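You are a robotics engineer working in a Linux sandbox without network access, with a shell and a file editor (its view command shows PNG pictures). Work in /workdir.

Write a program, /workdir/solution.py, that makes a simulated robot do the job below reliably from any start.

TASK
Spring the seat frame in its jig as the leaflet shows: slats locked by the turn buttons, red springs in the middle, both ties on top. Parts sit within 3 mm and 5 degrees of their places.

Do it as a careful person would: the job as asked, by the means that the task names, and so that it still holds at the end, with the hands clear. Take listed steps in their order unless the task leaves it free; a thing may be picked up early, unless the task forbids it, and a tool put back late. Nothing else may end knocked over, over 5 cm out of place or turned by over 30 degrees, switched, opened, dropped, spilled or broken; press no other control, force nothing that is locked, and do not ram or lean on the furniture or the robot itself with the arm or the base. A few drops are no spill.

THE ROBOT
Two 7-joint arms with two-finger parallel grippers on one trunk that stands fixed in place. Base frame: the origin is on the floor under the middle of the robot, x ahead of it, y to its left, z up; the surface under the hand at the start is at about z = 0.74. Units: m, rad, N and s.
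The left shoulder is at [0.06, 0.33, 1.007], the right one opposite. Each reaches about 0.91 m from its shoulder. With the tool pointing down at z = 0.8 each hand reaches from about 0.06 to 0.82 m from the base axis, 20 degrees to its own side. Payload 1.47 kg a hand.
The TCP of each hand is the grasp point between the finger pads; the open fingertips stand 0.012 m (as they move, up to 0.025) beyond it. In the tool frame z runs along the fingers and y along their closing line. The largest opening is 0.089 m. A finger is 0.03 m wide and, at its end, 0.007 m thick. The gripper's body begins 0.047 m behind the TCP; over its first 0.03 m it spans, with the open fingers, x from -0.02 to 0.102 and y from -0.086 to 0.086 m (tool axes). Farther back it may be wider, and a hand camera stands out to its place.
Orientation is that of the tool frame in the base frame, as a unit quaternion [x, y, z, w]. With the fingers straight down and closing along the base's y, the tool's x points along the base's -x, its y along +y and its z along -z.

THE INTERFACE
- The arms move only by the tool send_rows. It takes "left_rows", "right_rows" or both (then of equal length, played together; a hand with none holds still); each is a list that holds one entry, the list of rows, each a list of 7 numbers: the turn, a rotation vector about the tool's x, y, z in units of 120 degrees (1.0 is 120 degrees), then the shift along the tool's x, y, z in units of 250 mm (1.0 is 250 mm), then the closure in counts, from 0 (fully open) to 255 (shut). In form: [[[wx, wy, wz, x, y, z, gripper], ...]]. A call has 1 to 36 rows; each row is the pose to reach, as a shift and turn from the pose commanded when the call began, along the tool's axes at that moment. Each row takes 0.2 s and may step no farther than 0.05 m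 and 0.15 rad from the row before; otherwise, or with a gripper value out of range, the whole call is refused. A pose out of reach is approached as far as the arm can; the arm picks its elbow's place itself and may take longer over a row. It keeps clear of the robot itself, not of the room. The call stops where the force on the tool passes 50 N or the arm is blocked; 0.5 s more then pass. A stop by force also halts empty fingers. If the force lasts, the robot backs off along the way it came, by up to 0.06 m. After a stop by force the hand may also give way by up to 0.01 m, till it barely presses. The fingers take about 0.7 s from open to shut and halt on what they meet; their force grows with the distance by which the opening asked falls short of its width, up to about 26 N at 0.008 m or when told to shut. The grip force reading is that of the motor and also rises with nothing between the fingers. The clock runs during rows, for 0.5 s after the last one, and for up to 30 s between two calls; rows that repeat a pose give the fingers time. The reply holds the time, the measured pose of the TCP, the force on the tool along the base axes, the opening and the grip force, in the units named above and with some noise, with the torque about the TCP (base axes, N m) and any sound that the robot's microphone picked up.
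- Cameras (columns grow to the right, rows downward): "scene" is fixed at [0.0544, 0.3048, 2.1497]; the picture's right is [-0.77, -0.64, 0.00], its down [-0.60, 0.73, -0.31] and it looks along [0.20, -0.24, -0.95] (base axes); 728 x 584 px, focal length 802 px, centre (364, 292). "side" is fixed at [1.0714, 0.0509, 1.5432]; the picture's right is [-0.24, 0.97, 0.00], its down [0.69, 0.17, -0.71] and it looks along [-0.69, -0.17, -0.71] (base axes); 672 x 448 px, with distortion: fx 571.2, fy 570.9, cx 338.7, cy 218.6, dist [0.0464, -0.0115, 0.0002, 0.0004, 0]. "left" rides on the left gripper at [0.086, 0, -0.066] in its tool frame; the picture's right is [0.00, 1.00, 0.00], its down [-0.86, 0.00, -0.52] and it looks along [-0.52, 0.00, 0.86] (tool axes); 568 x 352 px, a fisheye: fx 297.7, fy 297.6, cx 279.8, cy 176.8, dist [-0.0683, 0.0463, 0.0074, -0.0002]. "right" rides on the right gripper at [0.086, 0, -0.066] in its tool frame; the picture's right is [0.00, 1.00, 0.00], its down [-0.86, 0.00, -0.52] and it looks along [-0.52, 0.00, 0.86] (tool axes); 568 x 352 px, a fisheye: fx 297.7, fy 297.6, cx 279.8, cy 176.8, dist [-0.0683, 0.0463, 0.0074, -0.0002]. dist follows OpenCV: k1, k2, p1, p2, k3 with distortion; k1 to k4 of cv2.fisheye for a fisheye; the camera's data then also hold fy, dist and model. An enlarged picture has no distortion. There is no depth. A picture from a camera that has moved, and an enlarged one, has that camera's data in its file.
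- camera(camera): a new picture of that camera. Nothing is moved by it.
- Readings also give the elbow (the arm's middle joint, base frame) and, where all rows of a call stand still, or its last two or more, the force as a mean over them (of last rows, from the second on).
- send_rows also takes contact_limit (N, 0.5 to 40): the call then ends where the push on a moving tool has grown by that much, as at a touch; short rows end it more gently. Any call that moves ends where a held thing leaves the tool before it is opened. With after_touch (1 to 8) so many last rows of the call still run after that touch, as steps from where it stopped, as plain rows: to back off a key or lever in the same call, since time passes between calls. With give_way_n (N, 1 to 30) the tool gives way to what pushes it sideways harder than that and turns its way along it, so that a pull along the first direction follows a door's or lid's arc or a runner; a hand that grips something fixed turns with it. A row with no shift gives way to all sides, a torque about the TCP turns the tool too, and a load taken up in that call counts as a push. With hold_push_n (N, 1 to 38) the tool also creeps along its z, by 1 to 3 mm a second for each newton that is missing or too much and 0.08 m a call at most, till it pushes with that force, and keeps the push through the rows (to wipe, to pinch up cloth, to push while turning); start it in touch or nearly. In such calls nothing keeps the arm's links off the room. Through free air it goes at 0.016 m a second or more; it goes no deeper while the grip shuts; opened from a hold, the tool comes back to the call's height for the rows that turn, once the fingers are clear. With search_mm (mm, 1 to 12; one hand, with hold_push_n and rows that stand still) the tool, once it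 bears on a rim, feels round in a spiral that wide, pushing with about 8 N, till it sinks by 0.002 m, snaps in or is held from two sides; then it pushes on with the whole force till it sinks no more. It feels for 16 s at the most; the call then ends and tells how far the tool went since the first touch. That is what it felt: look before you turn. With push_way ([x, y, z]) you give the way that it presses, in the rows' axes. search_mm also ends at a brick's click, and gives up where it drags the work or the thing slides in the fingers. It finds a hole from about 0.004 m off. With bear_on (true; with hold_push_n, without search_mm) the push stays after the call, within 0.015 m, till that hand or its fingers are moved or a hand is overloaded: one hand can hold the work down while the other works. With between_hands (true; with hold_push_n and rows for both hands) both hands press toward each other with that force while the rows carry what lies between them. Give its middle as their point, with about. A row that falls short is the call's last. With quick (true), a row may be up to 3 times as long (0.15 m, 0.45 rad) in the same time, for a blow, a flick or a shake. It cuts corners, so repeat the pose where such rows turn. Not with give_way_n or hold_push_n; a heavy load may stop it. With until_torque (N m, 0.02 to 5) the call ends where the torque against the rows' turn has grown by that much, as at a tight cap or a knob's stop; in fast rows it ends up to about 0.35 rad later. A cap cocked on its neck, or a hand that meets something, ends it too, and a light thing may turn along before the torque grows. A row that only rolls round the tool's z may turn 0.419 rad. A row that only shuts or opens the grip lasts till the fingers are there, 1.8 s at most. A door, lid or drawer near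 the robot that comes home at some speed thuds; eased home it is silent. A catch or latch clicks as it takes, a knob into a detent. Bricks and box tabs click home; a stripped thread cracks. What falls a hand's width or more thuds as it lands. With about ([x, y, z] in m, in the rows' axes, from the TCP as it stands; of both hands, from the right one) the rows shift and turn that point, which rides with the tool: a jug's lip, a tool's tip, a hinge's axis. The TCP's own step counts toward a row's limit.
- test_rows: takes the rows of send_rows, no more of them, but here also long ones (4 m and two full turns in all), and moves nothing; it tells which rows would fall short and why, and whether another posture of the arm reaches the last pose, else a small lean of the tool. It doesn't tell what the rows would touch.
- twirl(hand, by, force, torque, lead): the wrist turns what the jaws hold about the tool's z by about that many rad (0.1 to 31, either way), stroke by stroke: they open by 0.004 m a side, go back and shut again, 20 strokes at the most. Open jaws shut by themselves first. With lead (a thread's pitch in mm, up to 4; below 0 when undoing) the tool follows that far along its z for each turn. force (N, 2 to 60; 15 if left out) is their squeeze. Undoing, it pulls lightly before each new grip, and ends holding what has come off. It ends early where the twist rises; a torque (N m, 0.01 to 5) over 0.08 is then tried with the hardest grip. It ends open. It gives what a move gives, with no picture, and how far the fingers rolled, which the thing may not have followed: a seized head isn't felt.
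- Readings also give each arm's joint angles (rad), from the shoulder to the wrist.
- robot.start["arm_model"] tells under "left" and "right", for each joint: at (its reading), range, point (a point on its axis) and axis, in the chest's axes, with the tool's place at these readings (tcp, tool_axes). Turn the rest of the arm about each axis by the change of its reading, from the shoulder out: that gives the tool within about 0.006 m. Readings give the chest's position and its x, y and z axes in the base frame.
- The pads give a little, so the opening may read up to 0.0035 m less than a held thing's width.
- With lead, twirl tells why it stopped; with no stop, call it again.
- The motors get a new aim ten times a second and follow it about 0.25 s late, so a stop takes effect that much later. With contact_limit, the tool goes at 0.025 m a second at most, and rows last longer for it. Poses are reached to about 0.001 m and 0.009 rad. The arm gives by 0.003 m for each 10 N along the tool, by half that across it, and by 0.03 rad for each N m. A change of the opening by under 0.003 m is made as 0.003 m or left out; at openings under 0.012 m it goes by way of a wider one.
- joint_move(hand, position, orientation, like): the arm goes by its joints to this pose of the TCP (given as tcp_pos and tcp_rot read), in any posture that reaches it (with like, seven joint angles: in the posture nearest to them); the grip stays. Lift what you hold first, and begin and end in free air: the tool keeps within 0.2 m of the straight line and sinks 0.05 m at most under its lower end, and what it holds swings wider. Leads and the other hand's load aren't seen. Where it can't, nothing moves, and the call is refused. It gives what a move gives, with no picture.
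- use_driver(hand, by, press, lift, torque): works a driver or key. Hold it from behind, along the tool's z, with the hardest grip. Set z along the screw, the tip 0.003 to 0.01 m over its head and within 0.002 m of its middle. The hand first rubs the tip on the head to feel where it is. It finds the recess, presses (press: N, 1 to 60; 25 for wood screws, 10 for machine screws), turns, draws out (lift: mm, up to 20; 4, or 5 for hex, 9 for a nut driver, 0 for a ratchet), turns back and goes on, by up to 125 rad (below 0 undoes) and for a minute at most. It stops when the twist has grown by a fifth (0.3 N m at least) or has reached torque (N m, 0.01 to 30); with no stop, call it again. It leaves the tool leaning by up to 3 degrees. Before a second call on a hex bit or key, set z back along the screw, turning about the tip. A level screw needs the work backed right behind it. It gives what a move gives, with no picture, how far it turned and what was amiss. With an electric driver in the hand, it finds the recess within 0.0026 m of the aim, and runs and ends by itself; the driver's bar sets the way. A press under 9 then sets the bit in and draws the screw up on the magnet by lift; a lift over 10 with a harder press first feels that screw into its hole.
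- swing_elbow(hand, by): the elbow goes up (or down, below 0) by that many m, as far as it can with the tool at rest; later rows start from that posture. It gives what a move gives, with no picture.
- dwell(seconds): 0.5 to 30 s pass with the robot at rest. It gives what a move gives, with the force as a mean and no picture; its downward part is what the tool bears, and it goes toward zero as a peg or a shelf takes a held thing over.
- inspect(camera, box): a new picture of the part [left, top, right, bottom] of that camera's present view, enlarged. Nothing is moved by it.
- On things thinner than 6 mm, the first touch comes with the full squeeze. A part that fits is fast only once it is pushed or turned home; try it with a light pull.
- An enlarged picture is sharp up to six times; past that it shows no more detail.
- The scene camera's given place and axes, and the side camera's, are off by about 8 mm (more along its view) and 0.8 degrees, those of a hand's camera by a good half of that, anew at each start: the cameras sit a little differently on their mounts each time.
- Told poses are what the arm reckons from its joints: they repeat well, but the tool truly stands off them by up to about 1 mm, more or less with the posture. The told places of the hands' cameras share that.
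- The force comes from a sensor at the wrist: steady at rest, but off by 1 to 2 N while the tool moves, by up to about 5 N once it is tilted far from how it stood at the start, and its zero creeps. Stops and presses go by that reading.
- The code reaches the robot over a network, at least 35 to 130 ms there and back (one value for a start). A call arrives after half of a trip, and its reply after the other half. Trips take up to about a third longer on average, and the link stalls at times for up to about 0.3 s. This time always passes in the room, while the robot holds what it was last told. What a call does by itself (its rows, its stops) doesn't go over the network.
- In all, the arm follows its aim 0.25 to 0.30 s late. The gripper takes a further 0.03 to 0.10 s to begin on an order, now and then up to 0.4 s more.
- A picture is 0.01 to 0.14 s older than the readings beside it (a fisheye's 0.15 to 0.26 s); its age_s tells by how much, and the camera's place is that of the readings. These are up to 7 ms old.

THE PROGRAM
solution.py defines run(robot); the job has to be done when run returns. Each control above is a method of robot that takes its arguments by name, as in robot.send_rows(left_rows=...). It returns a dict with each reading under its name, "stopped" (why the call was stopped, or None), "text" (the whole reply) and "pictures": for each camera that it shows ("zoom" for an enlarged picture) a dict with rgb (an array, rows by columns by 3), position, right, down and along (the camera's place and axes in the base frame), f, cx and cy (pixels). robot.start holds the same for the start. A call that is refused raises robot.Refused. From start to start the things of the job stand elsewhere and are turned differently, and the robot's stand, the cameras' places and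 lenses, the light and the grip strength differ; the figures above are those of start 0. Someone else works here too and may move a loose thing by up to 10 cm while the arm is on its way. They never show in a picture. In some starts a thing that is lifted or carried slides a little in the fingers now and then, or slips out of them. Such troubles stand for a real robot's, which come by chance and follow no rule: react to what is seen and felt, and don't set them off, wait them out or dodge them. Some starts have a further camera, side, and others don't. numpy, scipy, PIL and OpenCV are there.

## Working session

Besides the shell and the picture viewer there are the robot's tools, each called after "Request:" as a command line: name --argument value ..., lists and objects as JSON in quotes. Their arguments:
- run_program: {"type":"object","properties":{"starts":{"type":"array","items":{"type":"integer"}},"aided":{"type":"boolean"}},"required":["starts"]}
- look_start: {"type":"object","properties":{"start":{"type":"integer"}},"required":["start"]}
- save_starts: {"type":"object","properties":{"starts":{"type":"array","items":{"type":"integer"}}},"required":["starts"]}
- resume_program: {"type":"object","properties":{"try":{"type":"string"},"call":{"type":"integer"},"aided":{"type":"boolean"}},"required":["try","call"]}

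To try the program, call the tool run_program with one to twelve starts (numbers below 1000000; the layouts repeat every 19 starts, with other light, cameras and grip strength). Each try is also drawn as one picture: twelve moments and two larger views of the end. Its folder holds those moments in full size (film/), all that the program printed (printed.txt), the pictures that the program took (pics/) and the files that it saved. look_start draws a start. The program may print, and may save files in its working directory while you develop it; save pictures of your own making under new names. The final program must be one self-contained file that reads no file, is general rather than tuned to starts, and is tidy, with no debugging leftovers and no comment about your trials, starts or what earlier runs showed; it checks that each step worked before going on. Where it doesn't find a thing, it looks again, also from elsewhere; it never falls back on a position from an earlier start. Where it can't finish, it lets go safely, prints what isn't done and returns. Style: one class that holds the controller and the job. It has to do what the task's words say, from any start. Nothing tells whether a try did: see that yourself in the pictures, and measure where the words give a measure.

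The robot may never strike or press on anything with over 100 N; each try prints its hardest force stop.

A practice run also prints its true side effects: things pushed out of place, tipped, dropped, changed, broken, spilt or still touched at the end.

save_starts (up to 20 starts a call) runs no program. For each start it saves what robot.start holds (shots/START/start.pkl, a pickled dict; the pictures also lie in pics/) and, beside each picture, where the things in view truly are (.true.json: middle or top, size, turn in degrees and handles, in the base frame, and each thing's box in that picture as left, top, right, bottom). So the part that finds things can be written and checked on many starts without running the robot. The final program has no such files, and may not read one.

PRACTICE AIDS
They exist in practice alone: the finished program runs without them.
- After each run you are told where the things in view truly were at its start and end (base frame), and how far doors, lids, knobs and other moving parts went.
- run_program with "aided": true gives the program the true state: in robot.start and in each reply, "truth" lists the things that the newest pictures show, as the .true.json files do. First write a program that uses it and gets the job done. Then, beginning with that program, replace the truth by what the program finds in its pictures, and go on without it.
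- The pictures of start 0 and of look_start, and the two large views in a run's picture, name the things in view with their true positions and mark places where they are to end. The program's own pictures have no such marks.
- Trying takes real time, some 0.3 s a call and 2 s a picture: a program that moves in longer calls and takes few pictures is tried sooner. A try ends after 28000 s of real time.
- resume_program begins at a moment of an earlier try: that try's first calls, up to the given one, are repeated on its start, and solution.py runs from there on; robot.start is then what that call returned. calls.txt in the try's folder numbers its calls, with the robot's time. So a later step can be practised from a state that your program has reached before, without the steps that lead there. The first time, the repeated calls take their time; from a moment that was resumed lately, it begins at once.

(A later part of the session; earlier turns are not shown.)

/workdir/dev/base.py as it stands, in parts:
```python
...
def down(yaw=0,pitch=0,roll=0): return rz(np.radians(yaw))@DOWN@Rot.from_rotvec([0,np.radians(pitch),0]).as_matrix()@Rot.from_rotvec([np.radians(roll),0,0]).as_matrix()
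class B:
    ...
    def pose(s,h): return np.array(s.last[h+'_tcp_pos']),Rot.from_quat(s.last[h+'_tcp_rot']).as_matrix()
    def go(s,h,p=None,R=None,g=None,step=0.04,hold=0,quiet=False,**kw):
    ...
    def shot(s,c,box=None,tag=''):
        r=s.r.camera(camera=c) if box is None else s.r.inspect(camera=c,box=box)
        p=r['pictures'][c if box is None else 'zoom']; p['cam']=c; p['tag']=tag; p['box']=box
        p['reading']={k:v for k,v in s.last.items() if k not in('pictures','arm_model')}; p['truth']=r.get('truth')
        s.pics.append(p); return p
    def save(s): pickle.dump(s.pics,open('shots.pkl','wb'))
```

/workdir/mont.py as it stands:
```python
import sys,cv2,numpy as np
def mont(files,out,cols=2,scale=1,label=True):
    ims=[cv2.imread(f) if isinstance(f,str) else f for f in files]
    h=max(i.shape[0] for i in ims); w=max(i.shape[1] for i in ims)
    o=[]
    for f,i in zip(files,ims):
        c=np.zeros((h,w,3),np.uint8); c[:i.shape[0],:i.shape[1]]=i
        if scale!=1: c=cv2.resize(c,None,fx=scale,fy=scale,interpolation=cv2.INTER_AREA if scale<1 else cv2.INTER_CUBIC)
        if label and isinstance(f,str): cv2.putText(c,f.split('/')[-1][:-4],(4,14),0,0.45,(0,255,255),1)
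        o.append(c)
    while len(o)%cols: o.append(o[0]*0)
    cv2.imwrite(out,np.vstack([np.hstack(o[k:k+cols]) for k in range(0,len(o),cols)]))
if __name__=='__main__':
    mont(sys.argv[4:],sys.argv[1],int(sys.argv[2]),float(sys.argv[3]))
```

View /workdir/v/a.png

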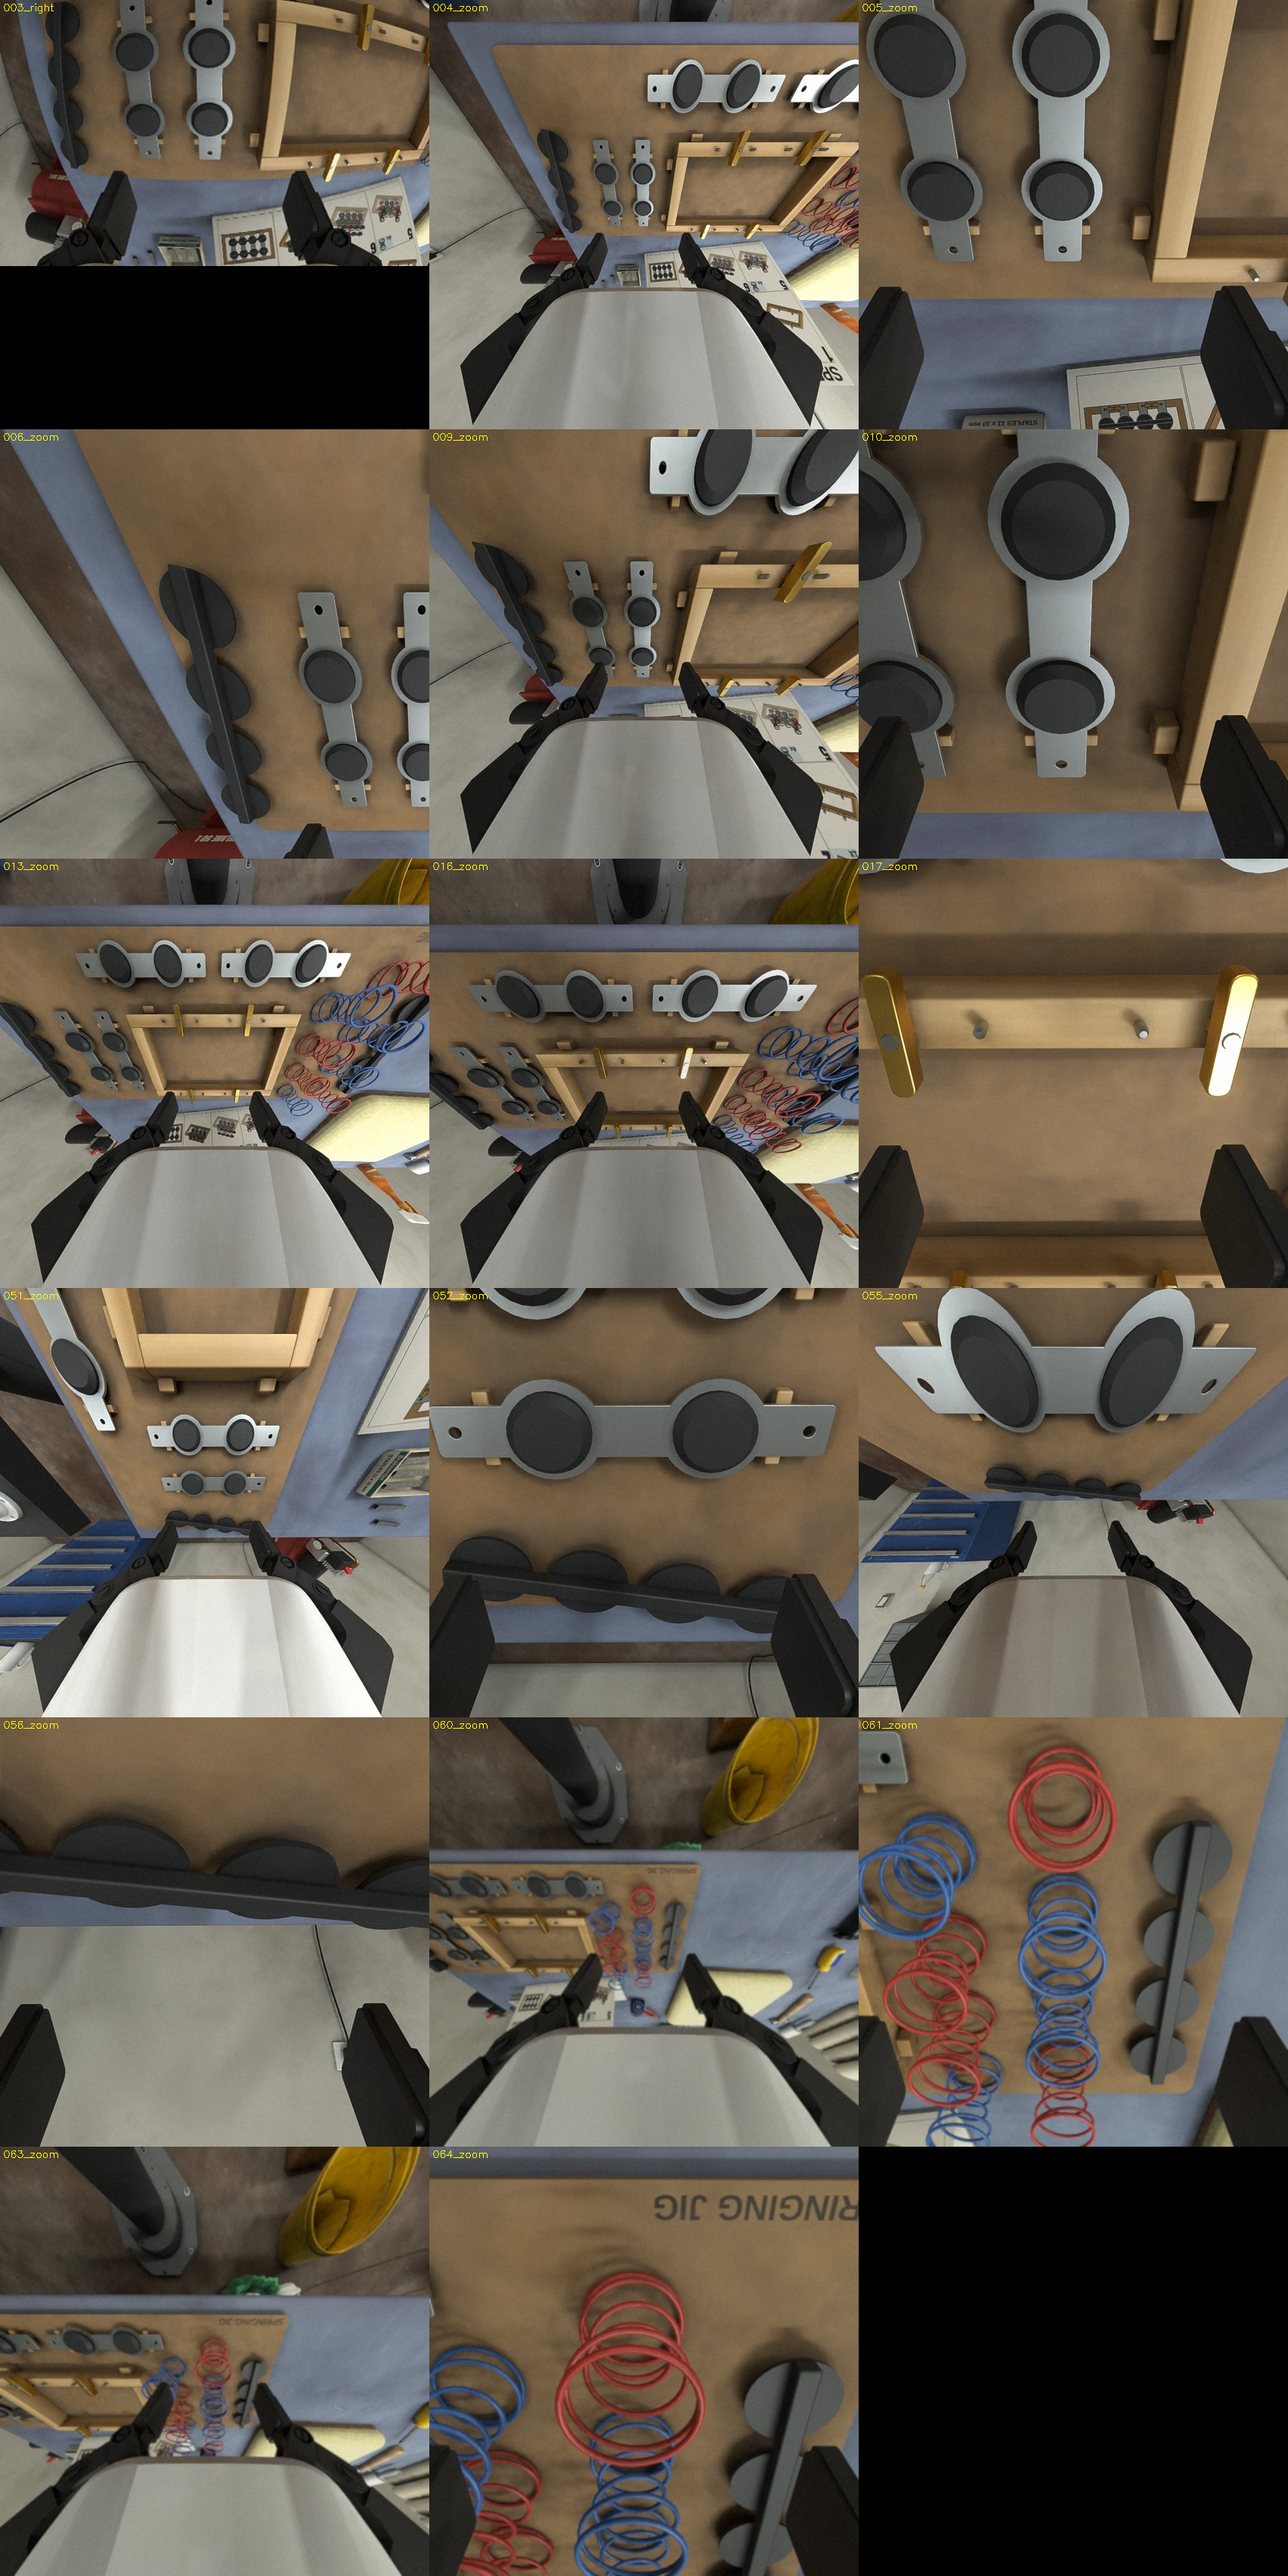

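```bash
cd /workdir; cat >> dev/base.py <<'E'
    def zoom(s,h,pt,half,tag=''):
        p,R=s.pose(h); c=R.T@(np.array(pt)-p)-[0.086,0,-0.066]
        x,y,z=c[1],-0.8566*c[0]-0.516*c[2],-0.516*c[0]+0.8566*c[2]
        r=np.hypot(x,y)+1e-9; th=np.arctan2(r,z); td=th*(1-0.0683*th**2+0.0463*th**4)
        u,v=279.8+297.7*td*x/r,176.8+297.7*td*y/r
        return s.shot(h,[int(max(0,u-half)),int(max(0,v-half)),int(min(568,u+half)),int(min(352,v+half))],tag)
    def szoom(s,c,pt,half,tag=''):
        k=s.r.start['pictures'][c]; d=np.array(pt)-k['position']; z=d@k['along']
        u,v=k['cx']+k['f']*(d@k['right'])/z,k['cy']+k['f']*(d@k['down'])/z
        H,W=k['rgb'].shape[:2]
        return s.shot(c,[int(max(0,u-half)),int(max(0,v-half)),int(min(W,u+half)),int(min(H,v+half))],tag)
def ext(w): return np.interp(w,[0,.008,.019,.03,.04,.054,.068,.0889],[.0241,.0245,.0248,.0245,.0238,.0219,.0187,.0119])
def cnt(w): return int(round((0.0889-w)/0.0889*255))
E
cat > dev/e2.py <<'E'
def run(robot):
    b=B(robot)
    b.go('left',[0.40,0.40,1.0],down(30))
    b.go('right',[0.56,-0.06,0.88],down(0)); b.zoom('right',[0.524,-0.06,0.785],70,'button top')
    b.go('right',[0.49,-0.06,0.84],down(0)); b.zoom('right',[0.524,-0.06,0.785],70,'button front')
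    b.go('right',[0.524,-0.01,0.84],down(-90)); b.zoom('right',[0.524,-0.042,0.785],70,'button side')
    b.go('right',[0.55,-0.18,0.84],down(-90)); b.zoom('right',[0.55,-0.205,0.765],80,'slat side')
    b.go('right',[0.61,-0.205,0.84],down(0),g=cnt(0.046))
    b.go('right',[0.61,-0.205,0.756+ext(0.03)],step=0.02)
    b.go('right',g=255,hold=4)
    b.go('right',[0.61,-0.205,0.84],step=0.02)
    b.shot('right',[0,0,568,352]); b.shot('right',[108,0,460,352],'slat in hand')
    b.go('right',[0.615,-0.073,0.84])
    b.go('right',[0.615,-0.073,0.822])
    b.shot('right',[108,0,460,352],'slat over pins'); b.szoom('side',[0.615,-0.073,0.79],70)
    b.go('right',[0.615,-0.073,0.795],step=0.002,contact_limit=5)
    r=b.r.dwell(seconds=0.5); print(r['right_tcp_pos'],r['right_contact_force'],r['right_moment'])
    b.shot('right',[108,0,460,352],'slat on pins'); b.szoom('side',[0.615,-0.073,0.79],70)
    b.go('right',g=cnt(0.042),hold=3)
    b.go('right',[0.615,-0.073,0.9])
    print([t for t in b.shot('scene')['truth'] if 'slat' in t['name']])
    b.go('right',[0.55,-0.3,0.9],down(-95))
    b.go('right',[0.611,-0.394,0.86],down(-190),g=cnt(0.035)); b.shot('right',[108,0,460,352],'tie')
    b.go('right',[0.611,-0.394,0.78],step=0.002,contact_limit=3)
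    p=b.pose('right')[0]
    b.go('right',p+[0,0,0.0015]); b.go('right',g=255,hold=4)
    b.go('right',[0.611,-0.394,0.9]); b.shot('right',[108,0,460,352],'tie in hand')
    b.go('right',[0.5,-0.25,1.0],down(-90))
    b.go('right',[0.55,-0.2,1.0],down(-90,0,-60)); b.szoom('side',[0.55,-0.2,1.0],100); b.szoom('scene',[0.55,-0.2,1.0],100)
    b.go('right',[0.55,-0.2,1.0],down(-90,0,0))
    b.go('right',[0.55,-0.2,1.0],down(-90,0,45)); b.szoom('side',[0.55,-0.2,1.0],100)
    b.go('left',[0.465,0.33,0.90],down(20),g=cnt(0.07))
    b.go('left',[0.465,0.33,0.827-0.012+ext(0.052)],step=0.02)
    b.go('left',g=255,hold=4); b.shot('left',[108,0,460,352],'spring in hand')
    b.go('left',[0.465,0.33,0.95]); b.shot('left',[108,0,460,352],'spring in hand')
    b.go('left',[0.55,0.3,1.0],down(20,-45)); b.szoom('side',[0.58,0.31,0.96],55); b.szoom('scene',[0.58,0.31,0.96],55)
    b.save()
E
cat dev/base.py dev/e2.py > solution.py
```

```text
(no output)
```

Request:
run_program --starts '[1]' --aided true

```text
start 1: the program crashed; ended at 33 s after 30 calls; force stops 0; side effects: none; picture: runs/006_start1/film.png
truly, at the start (base frame, m): steel spring slat middle [0.445, 0.135, 0.766], turned 0.0 degrees; steel spring slat middle [0.445, -0.095, 0.766], turned 0.0 degrees; steel spring slat middle [0.61, -0.205, 0.766], turned -90.0 degrees; steel spring slat middle [0.61, -0.285, 0.766], turned -90.0 degrees; blue coil spring middle [0.505, 0.245, 0.789], turned -90.0 degrees; blue coil spring middle [0.547, 0.33, 0.789], turned -50.0 degrees; red coil spring middle [0.465, 0.33, 0.789], turned -10.0 degrees; red coil spring middle [0.578, 0.245, 0.789], turned 30.0 degrees; red coil spring middle [0.651, 0.245, 0.789], turned 70.0 degrees; red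 coil spring middle [0.711, 0.33, 0.789], turned 110.0 degrees; blue coil spring middle [0.629, 0.33, 0.789], turned 150.0 degrees; blue coil spring middle [0.724, 0.245, 0.789], turned -170.0 degrees; spring tie middle [0.6, 0.416, 0.763], turned 0.0 degrees; spring tie middle [0.611, -0.394, 0.763], turned -10.0 degrees; front right turn button middle [0.524, -0.042, 0.791], turned to 0.0 degrees (shut 0.0, open 90.0); front left turn button middle [0.524, 0.082, 0.791], turned to 0.0 degrees (shut 0.0, open 90.0)
truly, at the end (base frame, m): steel spring slat middle [0.445, 0.135, 0.766], turned 0.0 degrees; steel spring slat middle [0.445, -0.095, 0.766], turned 0.0 degrees; steel spring slat middle [0.615, -0.073, 0.788], turned -90.0 degrees; steel spring slat middle [0.61, -0.285, 0.766], turned -90.0 degrees; blue coil spring middle [0.505, 0.245, 0.789], turned -90.0 degrees; blue coil spring middle [0.547, 0.33, 0.789], turned -50.0 degrees; red coil spring middle [0.465, 0.33, 0.789], turned -10.0 degrees; red coil spring middle [0.578, 0.245, 0.789], turned 30.0 degrees; red coil spring middle [0.651, 0.245, 0.789], turned 70.0 degrees; red coil spring middle [0.711, 0.33, 0.789], turned 110.0 degrees; blue coil spring middle [0.629, 0.33, 0.789], turned 150.0 degrees; blue coil spring middle [0.724, 0.245, 0.789], turned -170.0 degrees; spring tie middle [0.6, 0.416, 0.763], turned 0.0 degrees; spring tie middle [0.611, -0.394, 0.763], turned -10.0 degrees; front right turn button middle [0.524, -0.042, 0.791], turned to 0.0 degrees (shut 0.0, open 90.0); back right turn button middle [0.706, -0.042, 0.791], turned to 0.0 degrees (shut 0.0, open 90.0)
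truly, parts that move: front right turn button turns from 0 (shut) to 90 (open) degrees: 0 at the start, 0 to 0 on the way, 0 at the end; front left turn button turns from 0 (shut) to 90 (open) degrees: 0 at the start, 0 to 0 on the way, 0 at the end; back right turn button turns from 0 (shut) to 90 (open) degrees: 0 at the start, 0 to 0 on the way, 0 at the end
8 28.5 None []
right t 19.2 p [ 0.6143 -0.0729  0.8216] err mm [-0.7  0.1 -0.4] mrad [-4.  0.  0.] F [0.0, 0.0, -2.2] M [0.0, 0.01, 0.0] w 0.028 28.0 None []
right t 22.6 p [ 0.6146 -0.0727  0.8024] err mm [-0.4  0.3  7.4] mrad [-4.  0.  0.] F [-0.3, -0.1, -1.8] M [0.01, -0.04, 0.0] w 0.028 28.3 stopped in row 14 (right hand): the force on the tool changed by as much as was asked; the commanded pose now lies on the row's line, as far along as the tool got []
[0.6148, -0.0727, 0.8022] [-0.1, -0.1, -1.0] [0.01, 0.04, 0.0]
right t 25.4 p [ 0.6148 -0.0728  0.8022] err mm [ 0.2 -0.1 -0.2] mrad [ 0. -2.  0.] F [-0.2, -0.2, -0.1] M [0.04, -0.04, 0.0] w 0.0424 0.1 None []
right t 26.6 p [ 0.6144 -0.0739  0.9001] err mm [-0.6 -0.9  0.1] mrad [ 0. -2.  0.] F [0.0, -0.1, -0.2] M [0.01, 0.01, 0.0] w 0.0424 0.2 None []
[{'name': 'steel spring slat', 'centre': [0.445, 0.135, 0.766], 'size': [0.054, 0.204, 0.012], 'yaw': 0.0, 'tilt': 0, 'foot_top_z': [0.76, 0.772]}, {'name': 'steel spring slat', 'centre': [0.445, -0.095, 0.766], 'size': [0.054, 0.204, 0.012], 'yaw': 0.0, 'tilt': 0, 'foot_top_z': [0.76, 0.772]}, {'name': 'steel spring slat', 'centre': [0.615, -0.073, 0.788], 'size': [0.054, 0.204, 0.012], 'yaw': -90.0, 'tilt': 0, 'foot_top_z': [0.782, 0.794]}, {'name': 'steel spring slat', 'centre': [0.61, -0.285, 0.766], 'size': [0.054, 0.204, 0.012], 'yaw': -90.0, 'tilt': 0, 'foot_top_z': [0.76, 0.772]}]
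right t 29.8 p [ 0.5496 -0.3007  0.8996] err mm [-0.4 -0.7 -0.4] mrad [ 4.2 -1.6  1. ] F [0.0, -0.3, -0.2] M [0.05, 0.0, 0.0] w 0.0424 0.0 None []
right t 33.0 p [ 0.612  -0.3945  0.8591] err mm [ 1.  -0.5 -0.9] mrad [ 8.  -0.7 -1.7] F [-0.3, -0.5, 0.0] M [0.08, -0.05, 0.01] w 0.0352 0.0 None []
Traceback (most recent call last):
  File "solution.py", line 65, in run
    b.go('right',[0.611,-0.394,0.78],step=0.002,contact_limit=3)
    ~~~~^^^^^^^^^^^^^^^^^^^^^^^^^^^^^^^^^^^^^^^^^^^^^^^^^^^^^^^^
  File "solution.py", line 18, in go
    r=s.r.send_rows(**{h+'_rows':[[list(map(float,x)) for x in rows]]},**kw); s.last=r
Refused: the rows must be a list of 1 to 36 entries
```

```bash
cd /workdir; sed -i "s/b.go('right',\[0.611,-0.394,0.78\],step=0.002,contact_limit=3)/b.go('right',[0.611,-0.394,0.805]);b.go('right',[0.611,-0.394,0.78],step=0.002,contact_limit=3)/" dev/e2.py; cat dev/base.py dev/e2.py > solution.py
```

```text
(no output)
```

Request:
run_program --starts '[1]' --aided true

```text
start 1: the program ran to its end; ended at 62 s after 51 calls; force stops 0; side effects: ss spring is still touched; ss tie is still touched; picture: runs/007_start1/film.png
truly, at the start (base frame, m): steel spring slat middle [0.445, 0.135, 0.766], turned 0.0 degrees; steel spring slat middle [0.445, -0.095, 0.766], turned 0.0 degrees; steel spring slat middle [0.61, -0.205, 0.766], turned -90.0 degrees; steel spring slat middle [0.61, -0.285, 0.766], turned -90.0 degrees; blue coil spring middle [0.505, 0.245, 0.789], turned -90.0 degrees; blue coil spring middle [0.547, 0.33, 0.789], turned -50.0 degrees; red coil spring middle [0.465, 0.33, 0.789], turned -10.0 degrees; red coil spring middle [0.578, 0.245, 0.789], turned 30.0 degrees; red coil spring middle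 [0.651, 0.245, 0.789], turned 70.0 degrees; red coil spring middle [0.711, 0.33, 0.789], turned 110.0 degrees; blue coil spring middle [0.629, 0.33, 0.789], turned 150.0 degrees; blue coil spring middle [0.724, 0.245, 0.789], turned -170.0 degrees; spring tie middle [0.6, 0.416, 0.763], turned 0.0 degrees; spring tie middle [0.611, -0.394, 0.763], turned -10.0 degrees; front right turn button middle [0.524, -0.042, 0.791], turned to 0.0 degrees (shut 0.0, open 90.0); front left turn button middle [0.524, 0.082, 0.791], turned to 0.0 degrees (shut 0.0, open 90.0)
truly, at the end (base frame, m): steel spring slat middle [0.445, 0.135, 0.766], turned 0.0 degrees; steel spring slat middle [0.445, -0.095, 0.766], turned 0.0 degrees; steel spring slat middle [0.615, -0.073, 0.788], turned -90.0 degrees; steel spring slat middle [0.61, -0.285, 0.766], turned -90.0 degrees; blue coil spring middle [0.505, 0.245, 0.789], turned -90.0 degrees; blue coil spring middle [0.547, 0.33, 0.789], turned -50.0 degrees; red coil spring middle [0.582, 0.313, 0.967], turned -19.0 degrees; red coil spring middle [0.578, 0.245, 0.789], turned 30.0 degrees; red coil spring middle [0.651, 0.245, 0.789], turned 70.0 degrees; red coil spring middle [0.711, 0.33, 0.789], turned 110.0 degrees; blue coil spring middle [0.629, 0.33, 0.789], turned 150.0 degrees; blue coil spring middle [0.724, 0.245, 0.789], turned -170.0 degrees; spring tie middle [0.6, 0.416, 0.763], turned 0.0 degrees; spring tie middle [0.529, -0.201, 0.978], turned 90.0 degrees; front right turn button middle [0.524, -0.042, 0.791], turned to 0.0 degrees (shut 0.0, open 90.0); front left turn button middle [0.524, 0.082, 0.791], turned to 0.0 degrees (shut 0.0, open 90.0)
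truly, parts that move: front right turn button turns from 0 (shut) to 90 (open) degrees: 0 at the start, 0 to 0 on the way, 0 at the end; front left turn button turns from 0 (shut) to 90 (open) degrees: 0 at the start, 0 to 0 on the way, 0 at the end; back right turn button turns from 0 (shut) to 90 (open) degrees: 0 at the start, 0 to 0 on the way, 0 at the end
 -0.3008  0.8994] err mm [ 0.1 -0.8 -0.6] mrad [ 6.9 -4.5 -3.3] F [0.0, -0.3, -0.1] M [0.07, 0.0, 0.0] w 0.0424 0.0 None []
right t 32.9 p [ 0.6112 -0.3943  0.8589] err mm [ 0.2 -0.3 -1.1] mrad [ 8.1  1.3 -3.7] F [-0.3, -0.1, -0.1] M [0.01, -0.05, -0.01] w 0.0352 0.0 None []
right t 33.9 p [ 0.6112 -0.3947  0.804 ] err mm [ 0.2 -0.7 -1. ] mrad [8.3 3.3 0.3] F [0.0, -0.1, 0.2] M [0.03, -0.02, 0.0] w 0.0352 0.0 None []
right t 36.5 p [ 0.6117 -0.3939  0.7884] err mm [0.7 0.1 8.4] mrad [6.3 3.5 0.3] F [-0.1, 0.1, 0.4] M [0.0, -0.03, 0.0] w 0.0352 0.0 stopped in row 10 (right hand): the force on the tool changed by as much as was asked; the commanded pose now lies on the row's line, as far along as the tool got []
right t 37.3 p [ 0.6113 -0.3939  0.7892] err mm [-0.4  0.  -0.7] mrad [ 2.  -0.2 -0. ] F [-0.3, -0.1, 0.0] M [0.02, -0.04, -0.01] w 0.0352 0.0 None []
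right t 39.3 p [ 0.6114 -0.3938  0.7904] err mm [-0.3  0.1  0.5] mrad [-0.2 -2.  -0. ] F [-0.2, 0.0, -0.3] M [-0.01, -0.07, -0.01] w 0.012 27.7 None []
right t 40.6 p [ 0.6103 -0.3936  0.9002] err mm [-0.7  0.4  0.2] mrad [ 2.  -0.2 -0. ] F [0.1, -0.2, -0.8] M [0.03, 0.01, 0.0] w 0.012 27.6 None []
right t 44.3 p [ 0.4987 -0.2492  0.9987] err mm [-1.3  0.8 -1.3] mrad [-5.7 -2.8 -2.8] F [-0.1, 0.1, -1.1] M [0.0, -0.02, 0.0] w 0.012 27.8 None []
right t 47.6 p [ 0.5483 -0.1996  0.9999] err mm [-1.7  0.4 -0.1] mrad [-3.2 -4.8 -0.2] F [-0.5, -0.1, -1.7] M [0.01, -0.07, -0.01] w 0.012 27.9 None []
right t 51.1 p [ 0.5493 -0.2003  0.9986] err mm [-0.7 -0.3 -1.4] mrad [-1.4 -4.2  2.8] F [-0.1, 0.0, -0.9] M [0.01, -0.02, 0.0] w 0.012 27.5 None []
right t 53.2 p [ 0.5472 -0.2001  0.999 ] err mm [-2.8 -0.1 -1. ] mrad [ -6.  -55.1   4. ] F [-0.3, 0.2, -0.2] M [-0.04, -0.11, 0.04] w 0.012 28.2 None []
left t 54.8 p [0.4651 0.3302 0.8997] err mm [ 0.1  0.2 -0.3] mrad [5.9 1.  0.6] F [-0.2, -0.1, -0.3] M [0.01, -0.03, -0.01] w 0.07 0.0 None []
left t 56.2 p [0.4648 0.3294 0.8377] err mm [-0.2 -0.6  0.5] mrad [3.9 0.7 2.6] F [-0.1, 0.0, -0.4] M [0.0, -0.03, 0.0] w 0.07 0.1 None []
left t 58.2 p [0.4648 0.3295 0.8376] err mm [-0.2 -0.5  0.4] mrad [-2.  -0.3  2.6] F [-0.3, 0.0, -0.5] M [-0.02, -0.01, 0.0] w 0.0512 28.0 None []
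left t 59.4 p [0.4642 0.3302 0.9503] err mm [-0.8  0.2  0.3] mrad [-2.3  1.6  2.6] F [-0.6, 0.1, -0.3] M [-0.01, -0.07, -0.01] w 0.0512 28.2 None []
left t 61.5 p [0.5505 0.2998 1.0002] err mm [ 0.5 -0.2  0.2] mrad [ 1.4 -2.5  6. ] F [-0.3, -0.5, -3.3] M [0.15, -0.28, 0.04] w 0.0512 27.9 None []
```

```bash
cd /workdir; head -22 runs/007_start1/printed.txt | cut -c1-200; F=($(ls runs/007_start1/pics/*zoom.png)); echo ${#F[@]}; python3 mont.py v/a.png 3 0.9 ${F[@]:0:4} ${F[5]} ${F[6]};  python3 mont.py v/b.png 3 0.75 ${F[@]:9:10}
```

```text
left t 1.6 p [0.4    0.3998 0.9995] err mm [ 0.  -0.2 -0.5] mrad [0.  0.  0.3] F [0.1, 0.0, -0.1] M [0.0, 0.02, 0.0] w 0.0888 0.1 None []
right t 3.1 p [ 0.5593 -0.06    0.8796] err mm [-0.7  0.  -0.4] mrad [-2.  2.  0.] F [0.0, -0.1, -0.1] M [0.02, 0.0, 0.0] w 0.0888 0.0 None []
right t 4.4 p [ 0.4892 -0.0601  0.8405] err mm [-0.8 -0.1  0.5] mrad [ 0. -2.  0.] F [-0.5, 0.2, 0.2] M [-0.02, -0.07, 0.0] w 0.0888 0.0 None []
right t 7.6 p [ 0.5239 -0.01    0.8401] err mm [-0.1  0.   0.1] mrad [ 1.4  1.4 -0. ] F [-0.2, -0.1, 0.0] M [0.02, -0.04, 0.0] w 0.0888 0.1 None []
right t 9.2 p [ 0.549  -0.1795  0.8401] err mm [-1.   0.5  0.1] mrad [4.2 1.4 2.8] F [-0.3, 0.2, 0.0] M [-0.01, -0.05, 0.0] w 0.0888 0.2 None []
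right t 12.6 p [ 0.6103 -0.2045  0.8407] err mm [0.3 0.5 0.7] mrad [-4.  0.  2.] F [-0.1, 0.0, -0.1] M [-0.01, -0.02, 0.0] w 0.0464 0.0 None []
right t 13.8 p [ 0.6098 -0.2048  0.7811] err mm [-0.2  0.2  0.6] mrad [-4.  0.  0.] F [0.0, 0.1, 0.0] M [-0.01, -0.01, 0.0] w 0.0464 0.0 None []
right t 15.6 p [ 0.6096 -0.2049  0.7806] err mm [-0.4  0.1  0.1] mrad [-4.  0.  0.] F [-0.3, -0.2, 0.8] M [-0.01, 0.12, 0.03] w 0.028 27.8 None []
right t 16.8 p [ 0.6094 -0.2051  0.8399] err mm [-0.6 -0.1 -0.1] mrad [-4.  2.  0.] F [-0.2, 0.0, -2.4] M [0.02, -0.04, 0.01] w 0.028 28.1 None []
right t 18.3 p [ 0.6145 -0.0727  0.8393] err mm [-0.5  0.3 -0.7] mrad [-6.  0.  0.] F [-0.1, -0.1, -2.5] M [0.01, -0.03, 0.01] w 0.028 28.5 None []
right t 19.1 p [ 0.6152 -0.0721  0.8219] err mm [ 0.2  0.9 -0.1] mrad [-4. -2.  0.] F [-0.4, 0.1, -1.7] M [-0.01, -0.05, -0.01] w 0.028 28.0 None []
right t 22.4 p [ 0.6148 -0.0727  0.8026] err mm [-0.2  0.3  7.6] mrad [-4.  0.  0.] F [-0.1, -0.1, -1.6] M [0.01, -0.02, 0.0] w 0.028 28.3 stopped in row 13 (right hand): the force on the tool changed
[0.615, -0.0727, 0.8025] [-0.1, 0.0, 0.0] [0.01, -0.04, 0.03]
right t 25.1 p [ 0.6149 -0.0727  0.8025] err mm [ 0.1  0.  -0.1] mrad [ 0. -2.  2.] F [-0.1, 0.1, -0.1] M [0.0, -0.01, 0.0] w 0.0424 0.1 None []
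right t 26.4 p [ 0.615  -0.0732  0.9001] err mm [ 0.  -0.2  0.1] mrad [ 0. -2.  2.] F [0.1, -0.1, 0.2] M [0.03, 0.01, 0.0] w 0.0424 0.2 None []
[{'name': 'steel spring slat', 'centre': [0.445, 0.135, 0.766], 'size': [0.054, 0.204, 0.012], 'yaw': 0.0, 'tilt': 0, 'foot_top_z': [0.76, 0.772]}, {'name': 'steel spring slat', 'centre': [0.445, -0.0
right t 29.7 p [ 0.5501 -0.3008  0.8994] err mm [ 0.1 -0.8 -0.6] mrad [ 6.9 -4.5 -3.3] F [0.0, -0.3, -0.1] M [0.07, 0.0, 0.0] w 0.0424 0.0 None []
right t 32.9 p [ 0.6112 -0.3943  0.8589] err mm [ 0.2 -0.3 -1.1] mrad [ 8.1  1.3 -3.7] F [-0.3, -0.1, -0.1] M [0.01, -0.05, -0.01] w 0.0352 0.0 None []
right t 33.9 p [ 0.6112 -0.3947  0.804 ] err mm [ 0.2 -0.7 -1. ] mrad [8.3 3.3 0.3] F [0.0, -0.1, 0.2] M [0.03, -0.02, 0.0] w 0.0352 0.0 None []
right t 36.5 p [ 0.6117 -0.3939  0.7884] err mm [0.7 0.1 8.4] mrad [6.3 3.5 0.3] F [-0.1, 0.1, 0.4] M [0.0, -0.03, 0.0] w 0.0352 0.0 stopped in row 10 (right hand): the force on the tool changed by as
right t 37.3 p [ 0.6113 -0.3939  0.7892] err mm [-0.4  0.  -0.7] mrad [ 2.  -0.2 -0. ] F [-0.3, -0.1, 0.0] M [0.02, -0.04, -0.01] w 0.0352 0.0 None []
right t 39.3 p [ 0.6114 -0.3938  0.7904] err mm [-0.3  0.1  0.5] mrad [-0.2 -2.  -0. ] F [-0.2, 0.0, -0.3] M [-0.01, -0.07, -0.01] w 0.012 27.7 None []
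19
```

View /workdir/v/a.png

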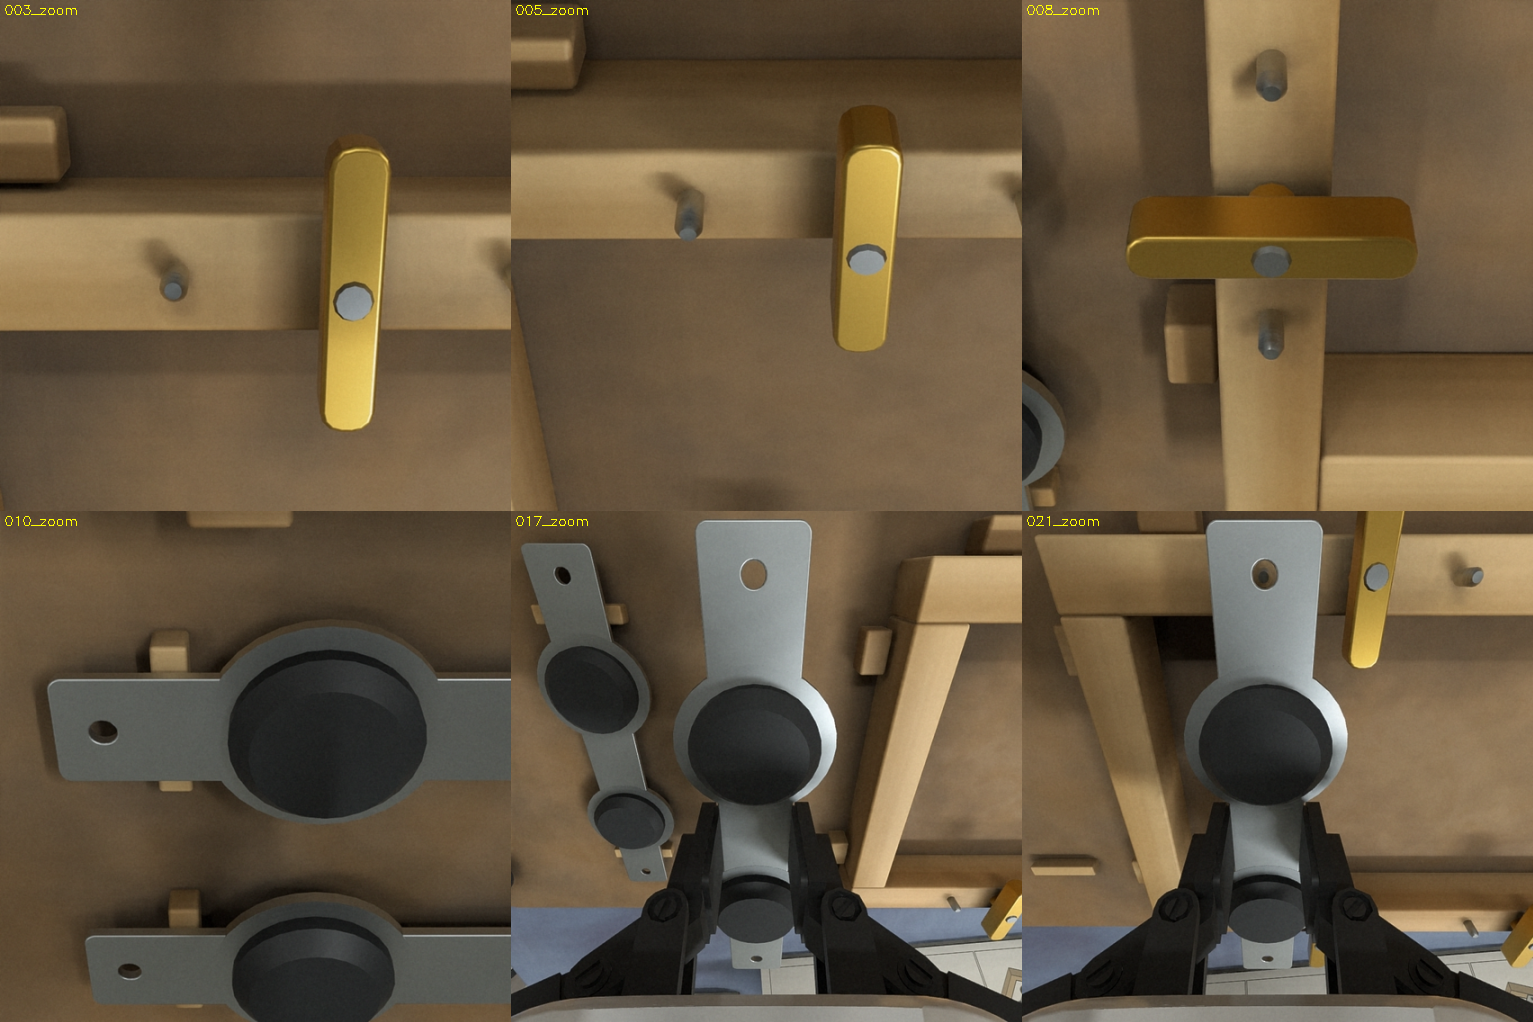

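View /workdir/v/b.png

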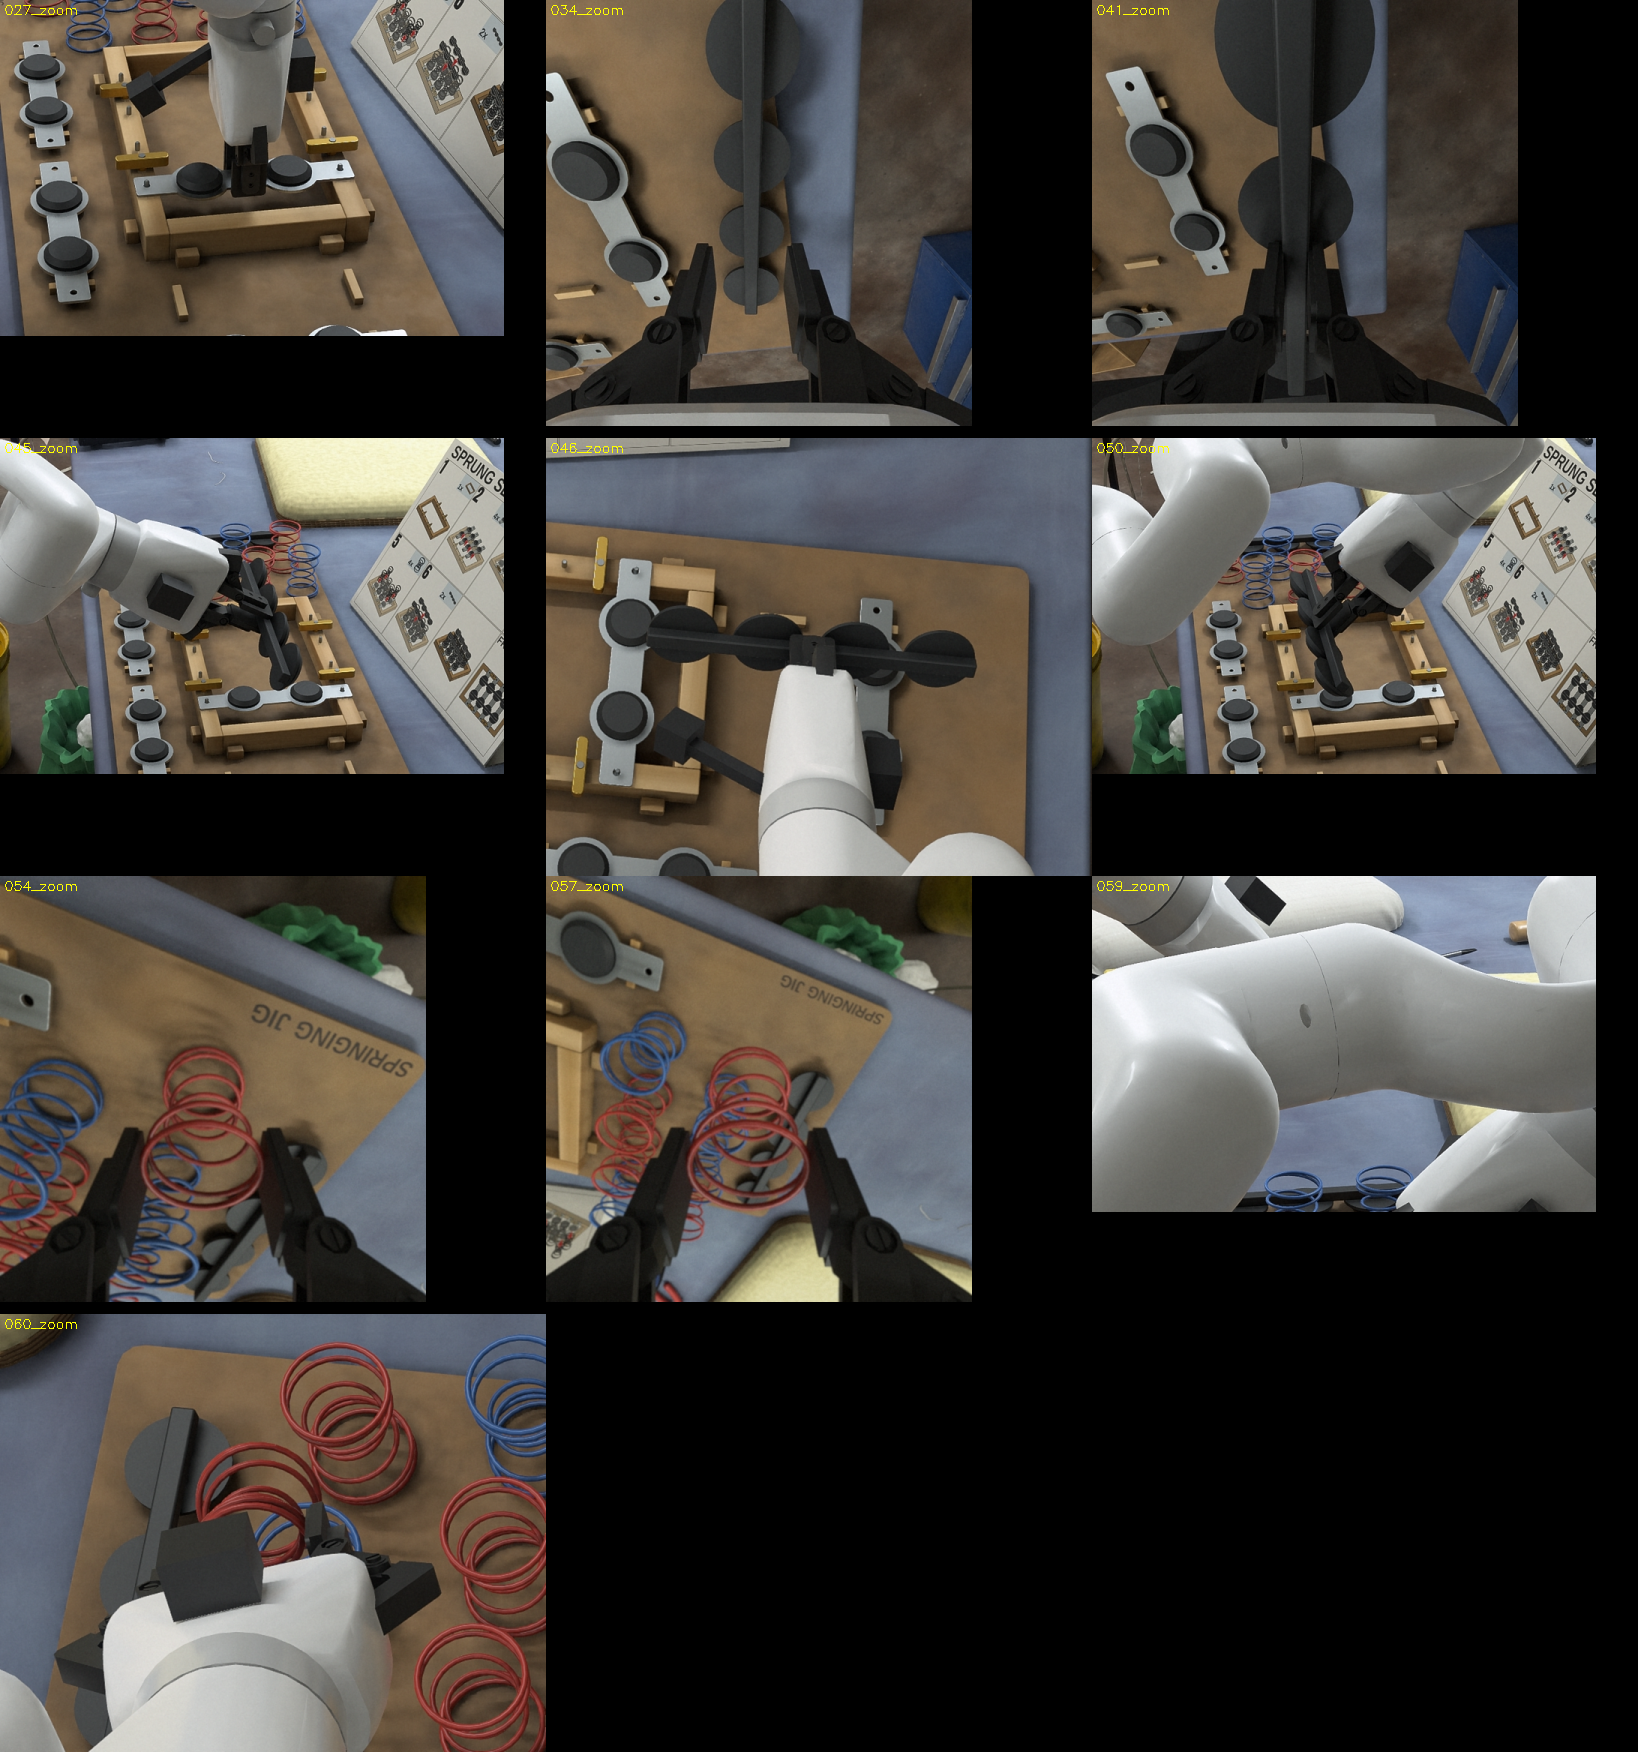

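```bash
cd /workdir; cat > dev/e3.py <<'E'
SH={'left':np.array([.06,.33]),'right':np.array([.06,-.33])}
def run(robot):
    b=B(robot)
    T=robot.start['truth']
    Fp=None
    for t in T:
        if 'front right' in t['name']: Fp=np.array(t['centre'][:2])+[0.091,0.062]
    yaw={'left':0,'right':0}
    def go(h,p,y,pitch=0,g=None,hold=1):
        p=np.array(p,float); p0=b.cmd[h][0]; y0=yaw[h]; n=int(abs(y-y0)//150)+1
        for k in range(1,n+1):
            b.go(h,p0+(p-p0)*k/n,down(y0+(y-y0)*k/n,pitch),g=g,hold=hold if k==n else 0,quiet=k<n)
        yaw[h]=y
    for h,s in (('left',1),('right',-1)): go(h,[0.2,0.62*s,1.08],100*s)
    b.shot('scene',None,'full')
    for dy in (-0.3,0,0.3): b.szoom('scene',[Fp[0]-0.03,Fp[1]+dy,0.77],0.21*robot.start['pictures']['scene']['f']/(robot.start['pictures']['scene']['position'][2]-.75),'survey')
    BOX=[108,0,460,352]
    for h,s in (('right',-1),('left',1)):
        go(h,[*Fp,1.0],90*s)
        for y,pt in ((5,0),(90,0),(180,0),(180,30)):
            go(h,[Fp[0]-0.04*(pt>0),Fp[1],0.915-0.02*(pt>0)],y*s,pt); b.shot(h,BOX,'calib')
        go(h,[*Fp,0.95],120*s)
        if h=='right':
            go(h,[Fp[0]-0.17,Fp[1]-0.115,0.85],-90,g=cnt(0.046)); b.shot(h,BOX,'slat')
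            go(h,[Fp[0]-0.005,Fp[1]-0.305,0.85],-180); b.shot(h,BOX,'slat')
            t=min([t for t in T if 'tie' in t['name']],key=lambda t:t['centre'][1])
            y=(t['yaw']+90)%180-90
            go(h,[*t['centre'][:2],0.87],y-180,g=cnt(0.035)); b.shot(h,BOX,'tie')
            go(h,[*t['centre'][:2],0.87],y-90,g=0); b.shot(h,BOX,'tie')
        else:
            for d,y in (((-0.15,0.31),40),((-0.037,0.225),90),((0.014,0.31),180)):
                go(h,[*(Fp+d),0.875],y,g=cnt(0.07)); b.shot(h,BOX,'spring')
            go(h,[*(Fp+[-0.015,0.396]),0.875],180); b.shot(h,BOX,'tie')
        go(h,[0.2,0.62*s,1.08],100*s,g=0)
    for p in b.pics: p['F']=Fp; p['truth']=T
    b.save()
E
cat dev/base.py dev/e3.py > solution.py
```

```text
(no output)
```

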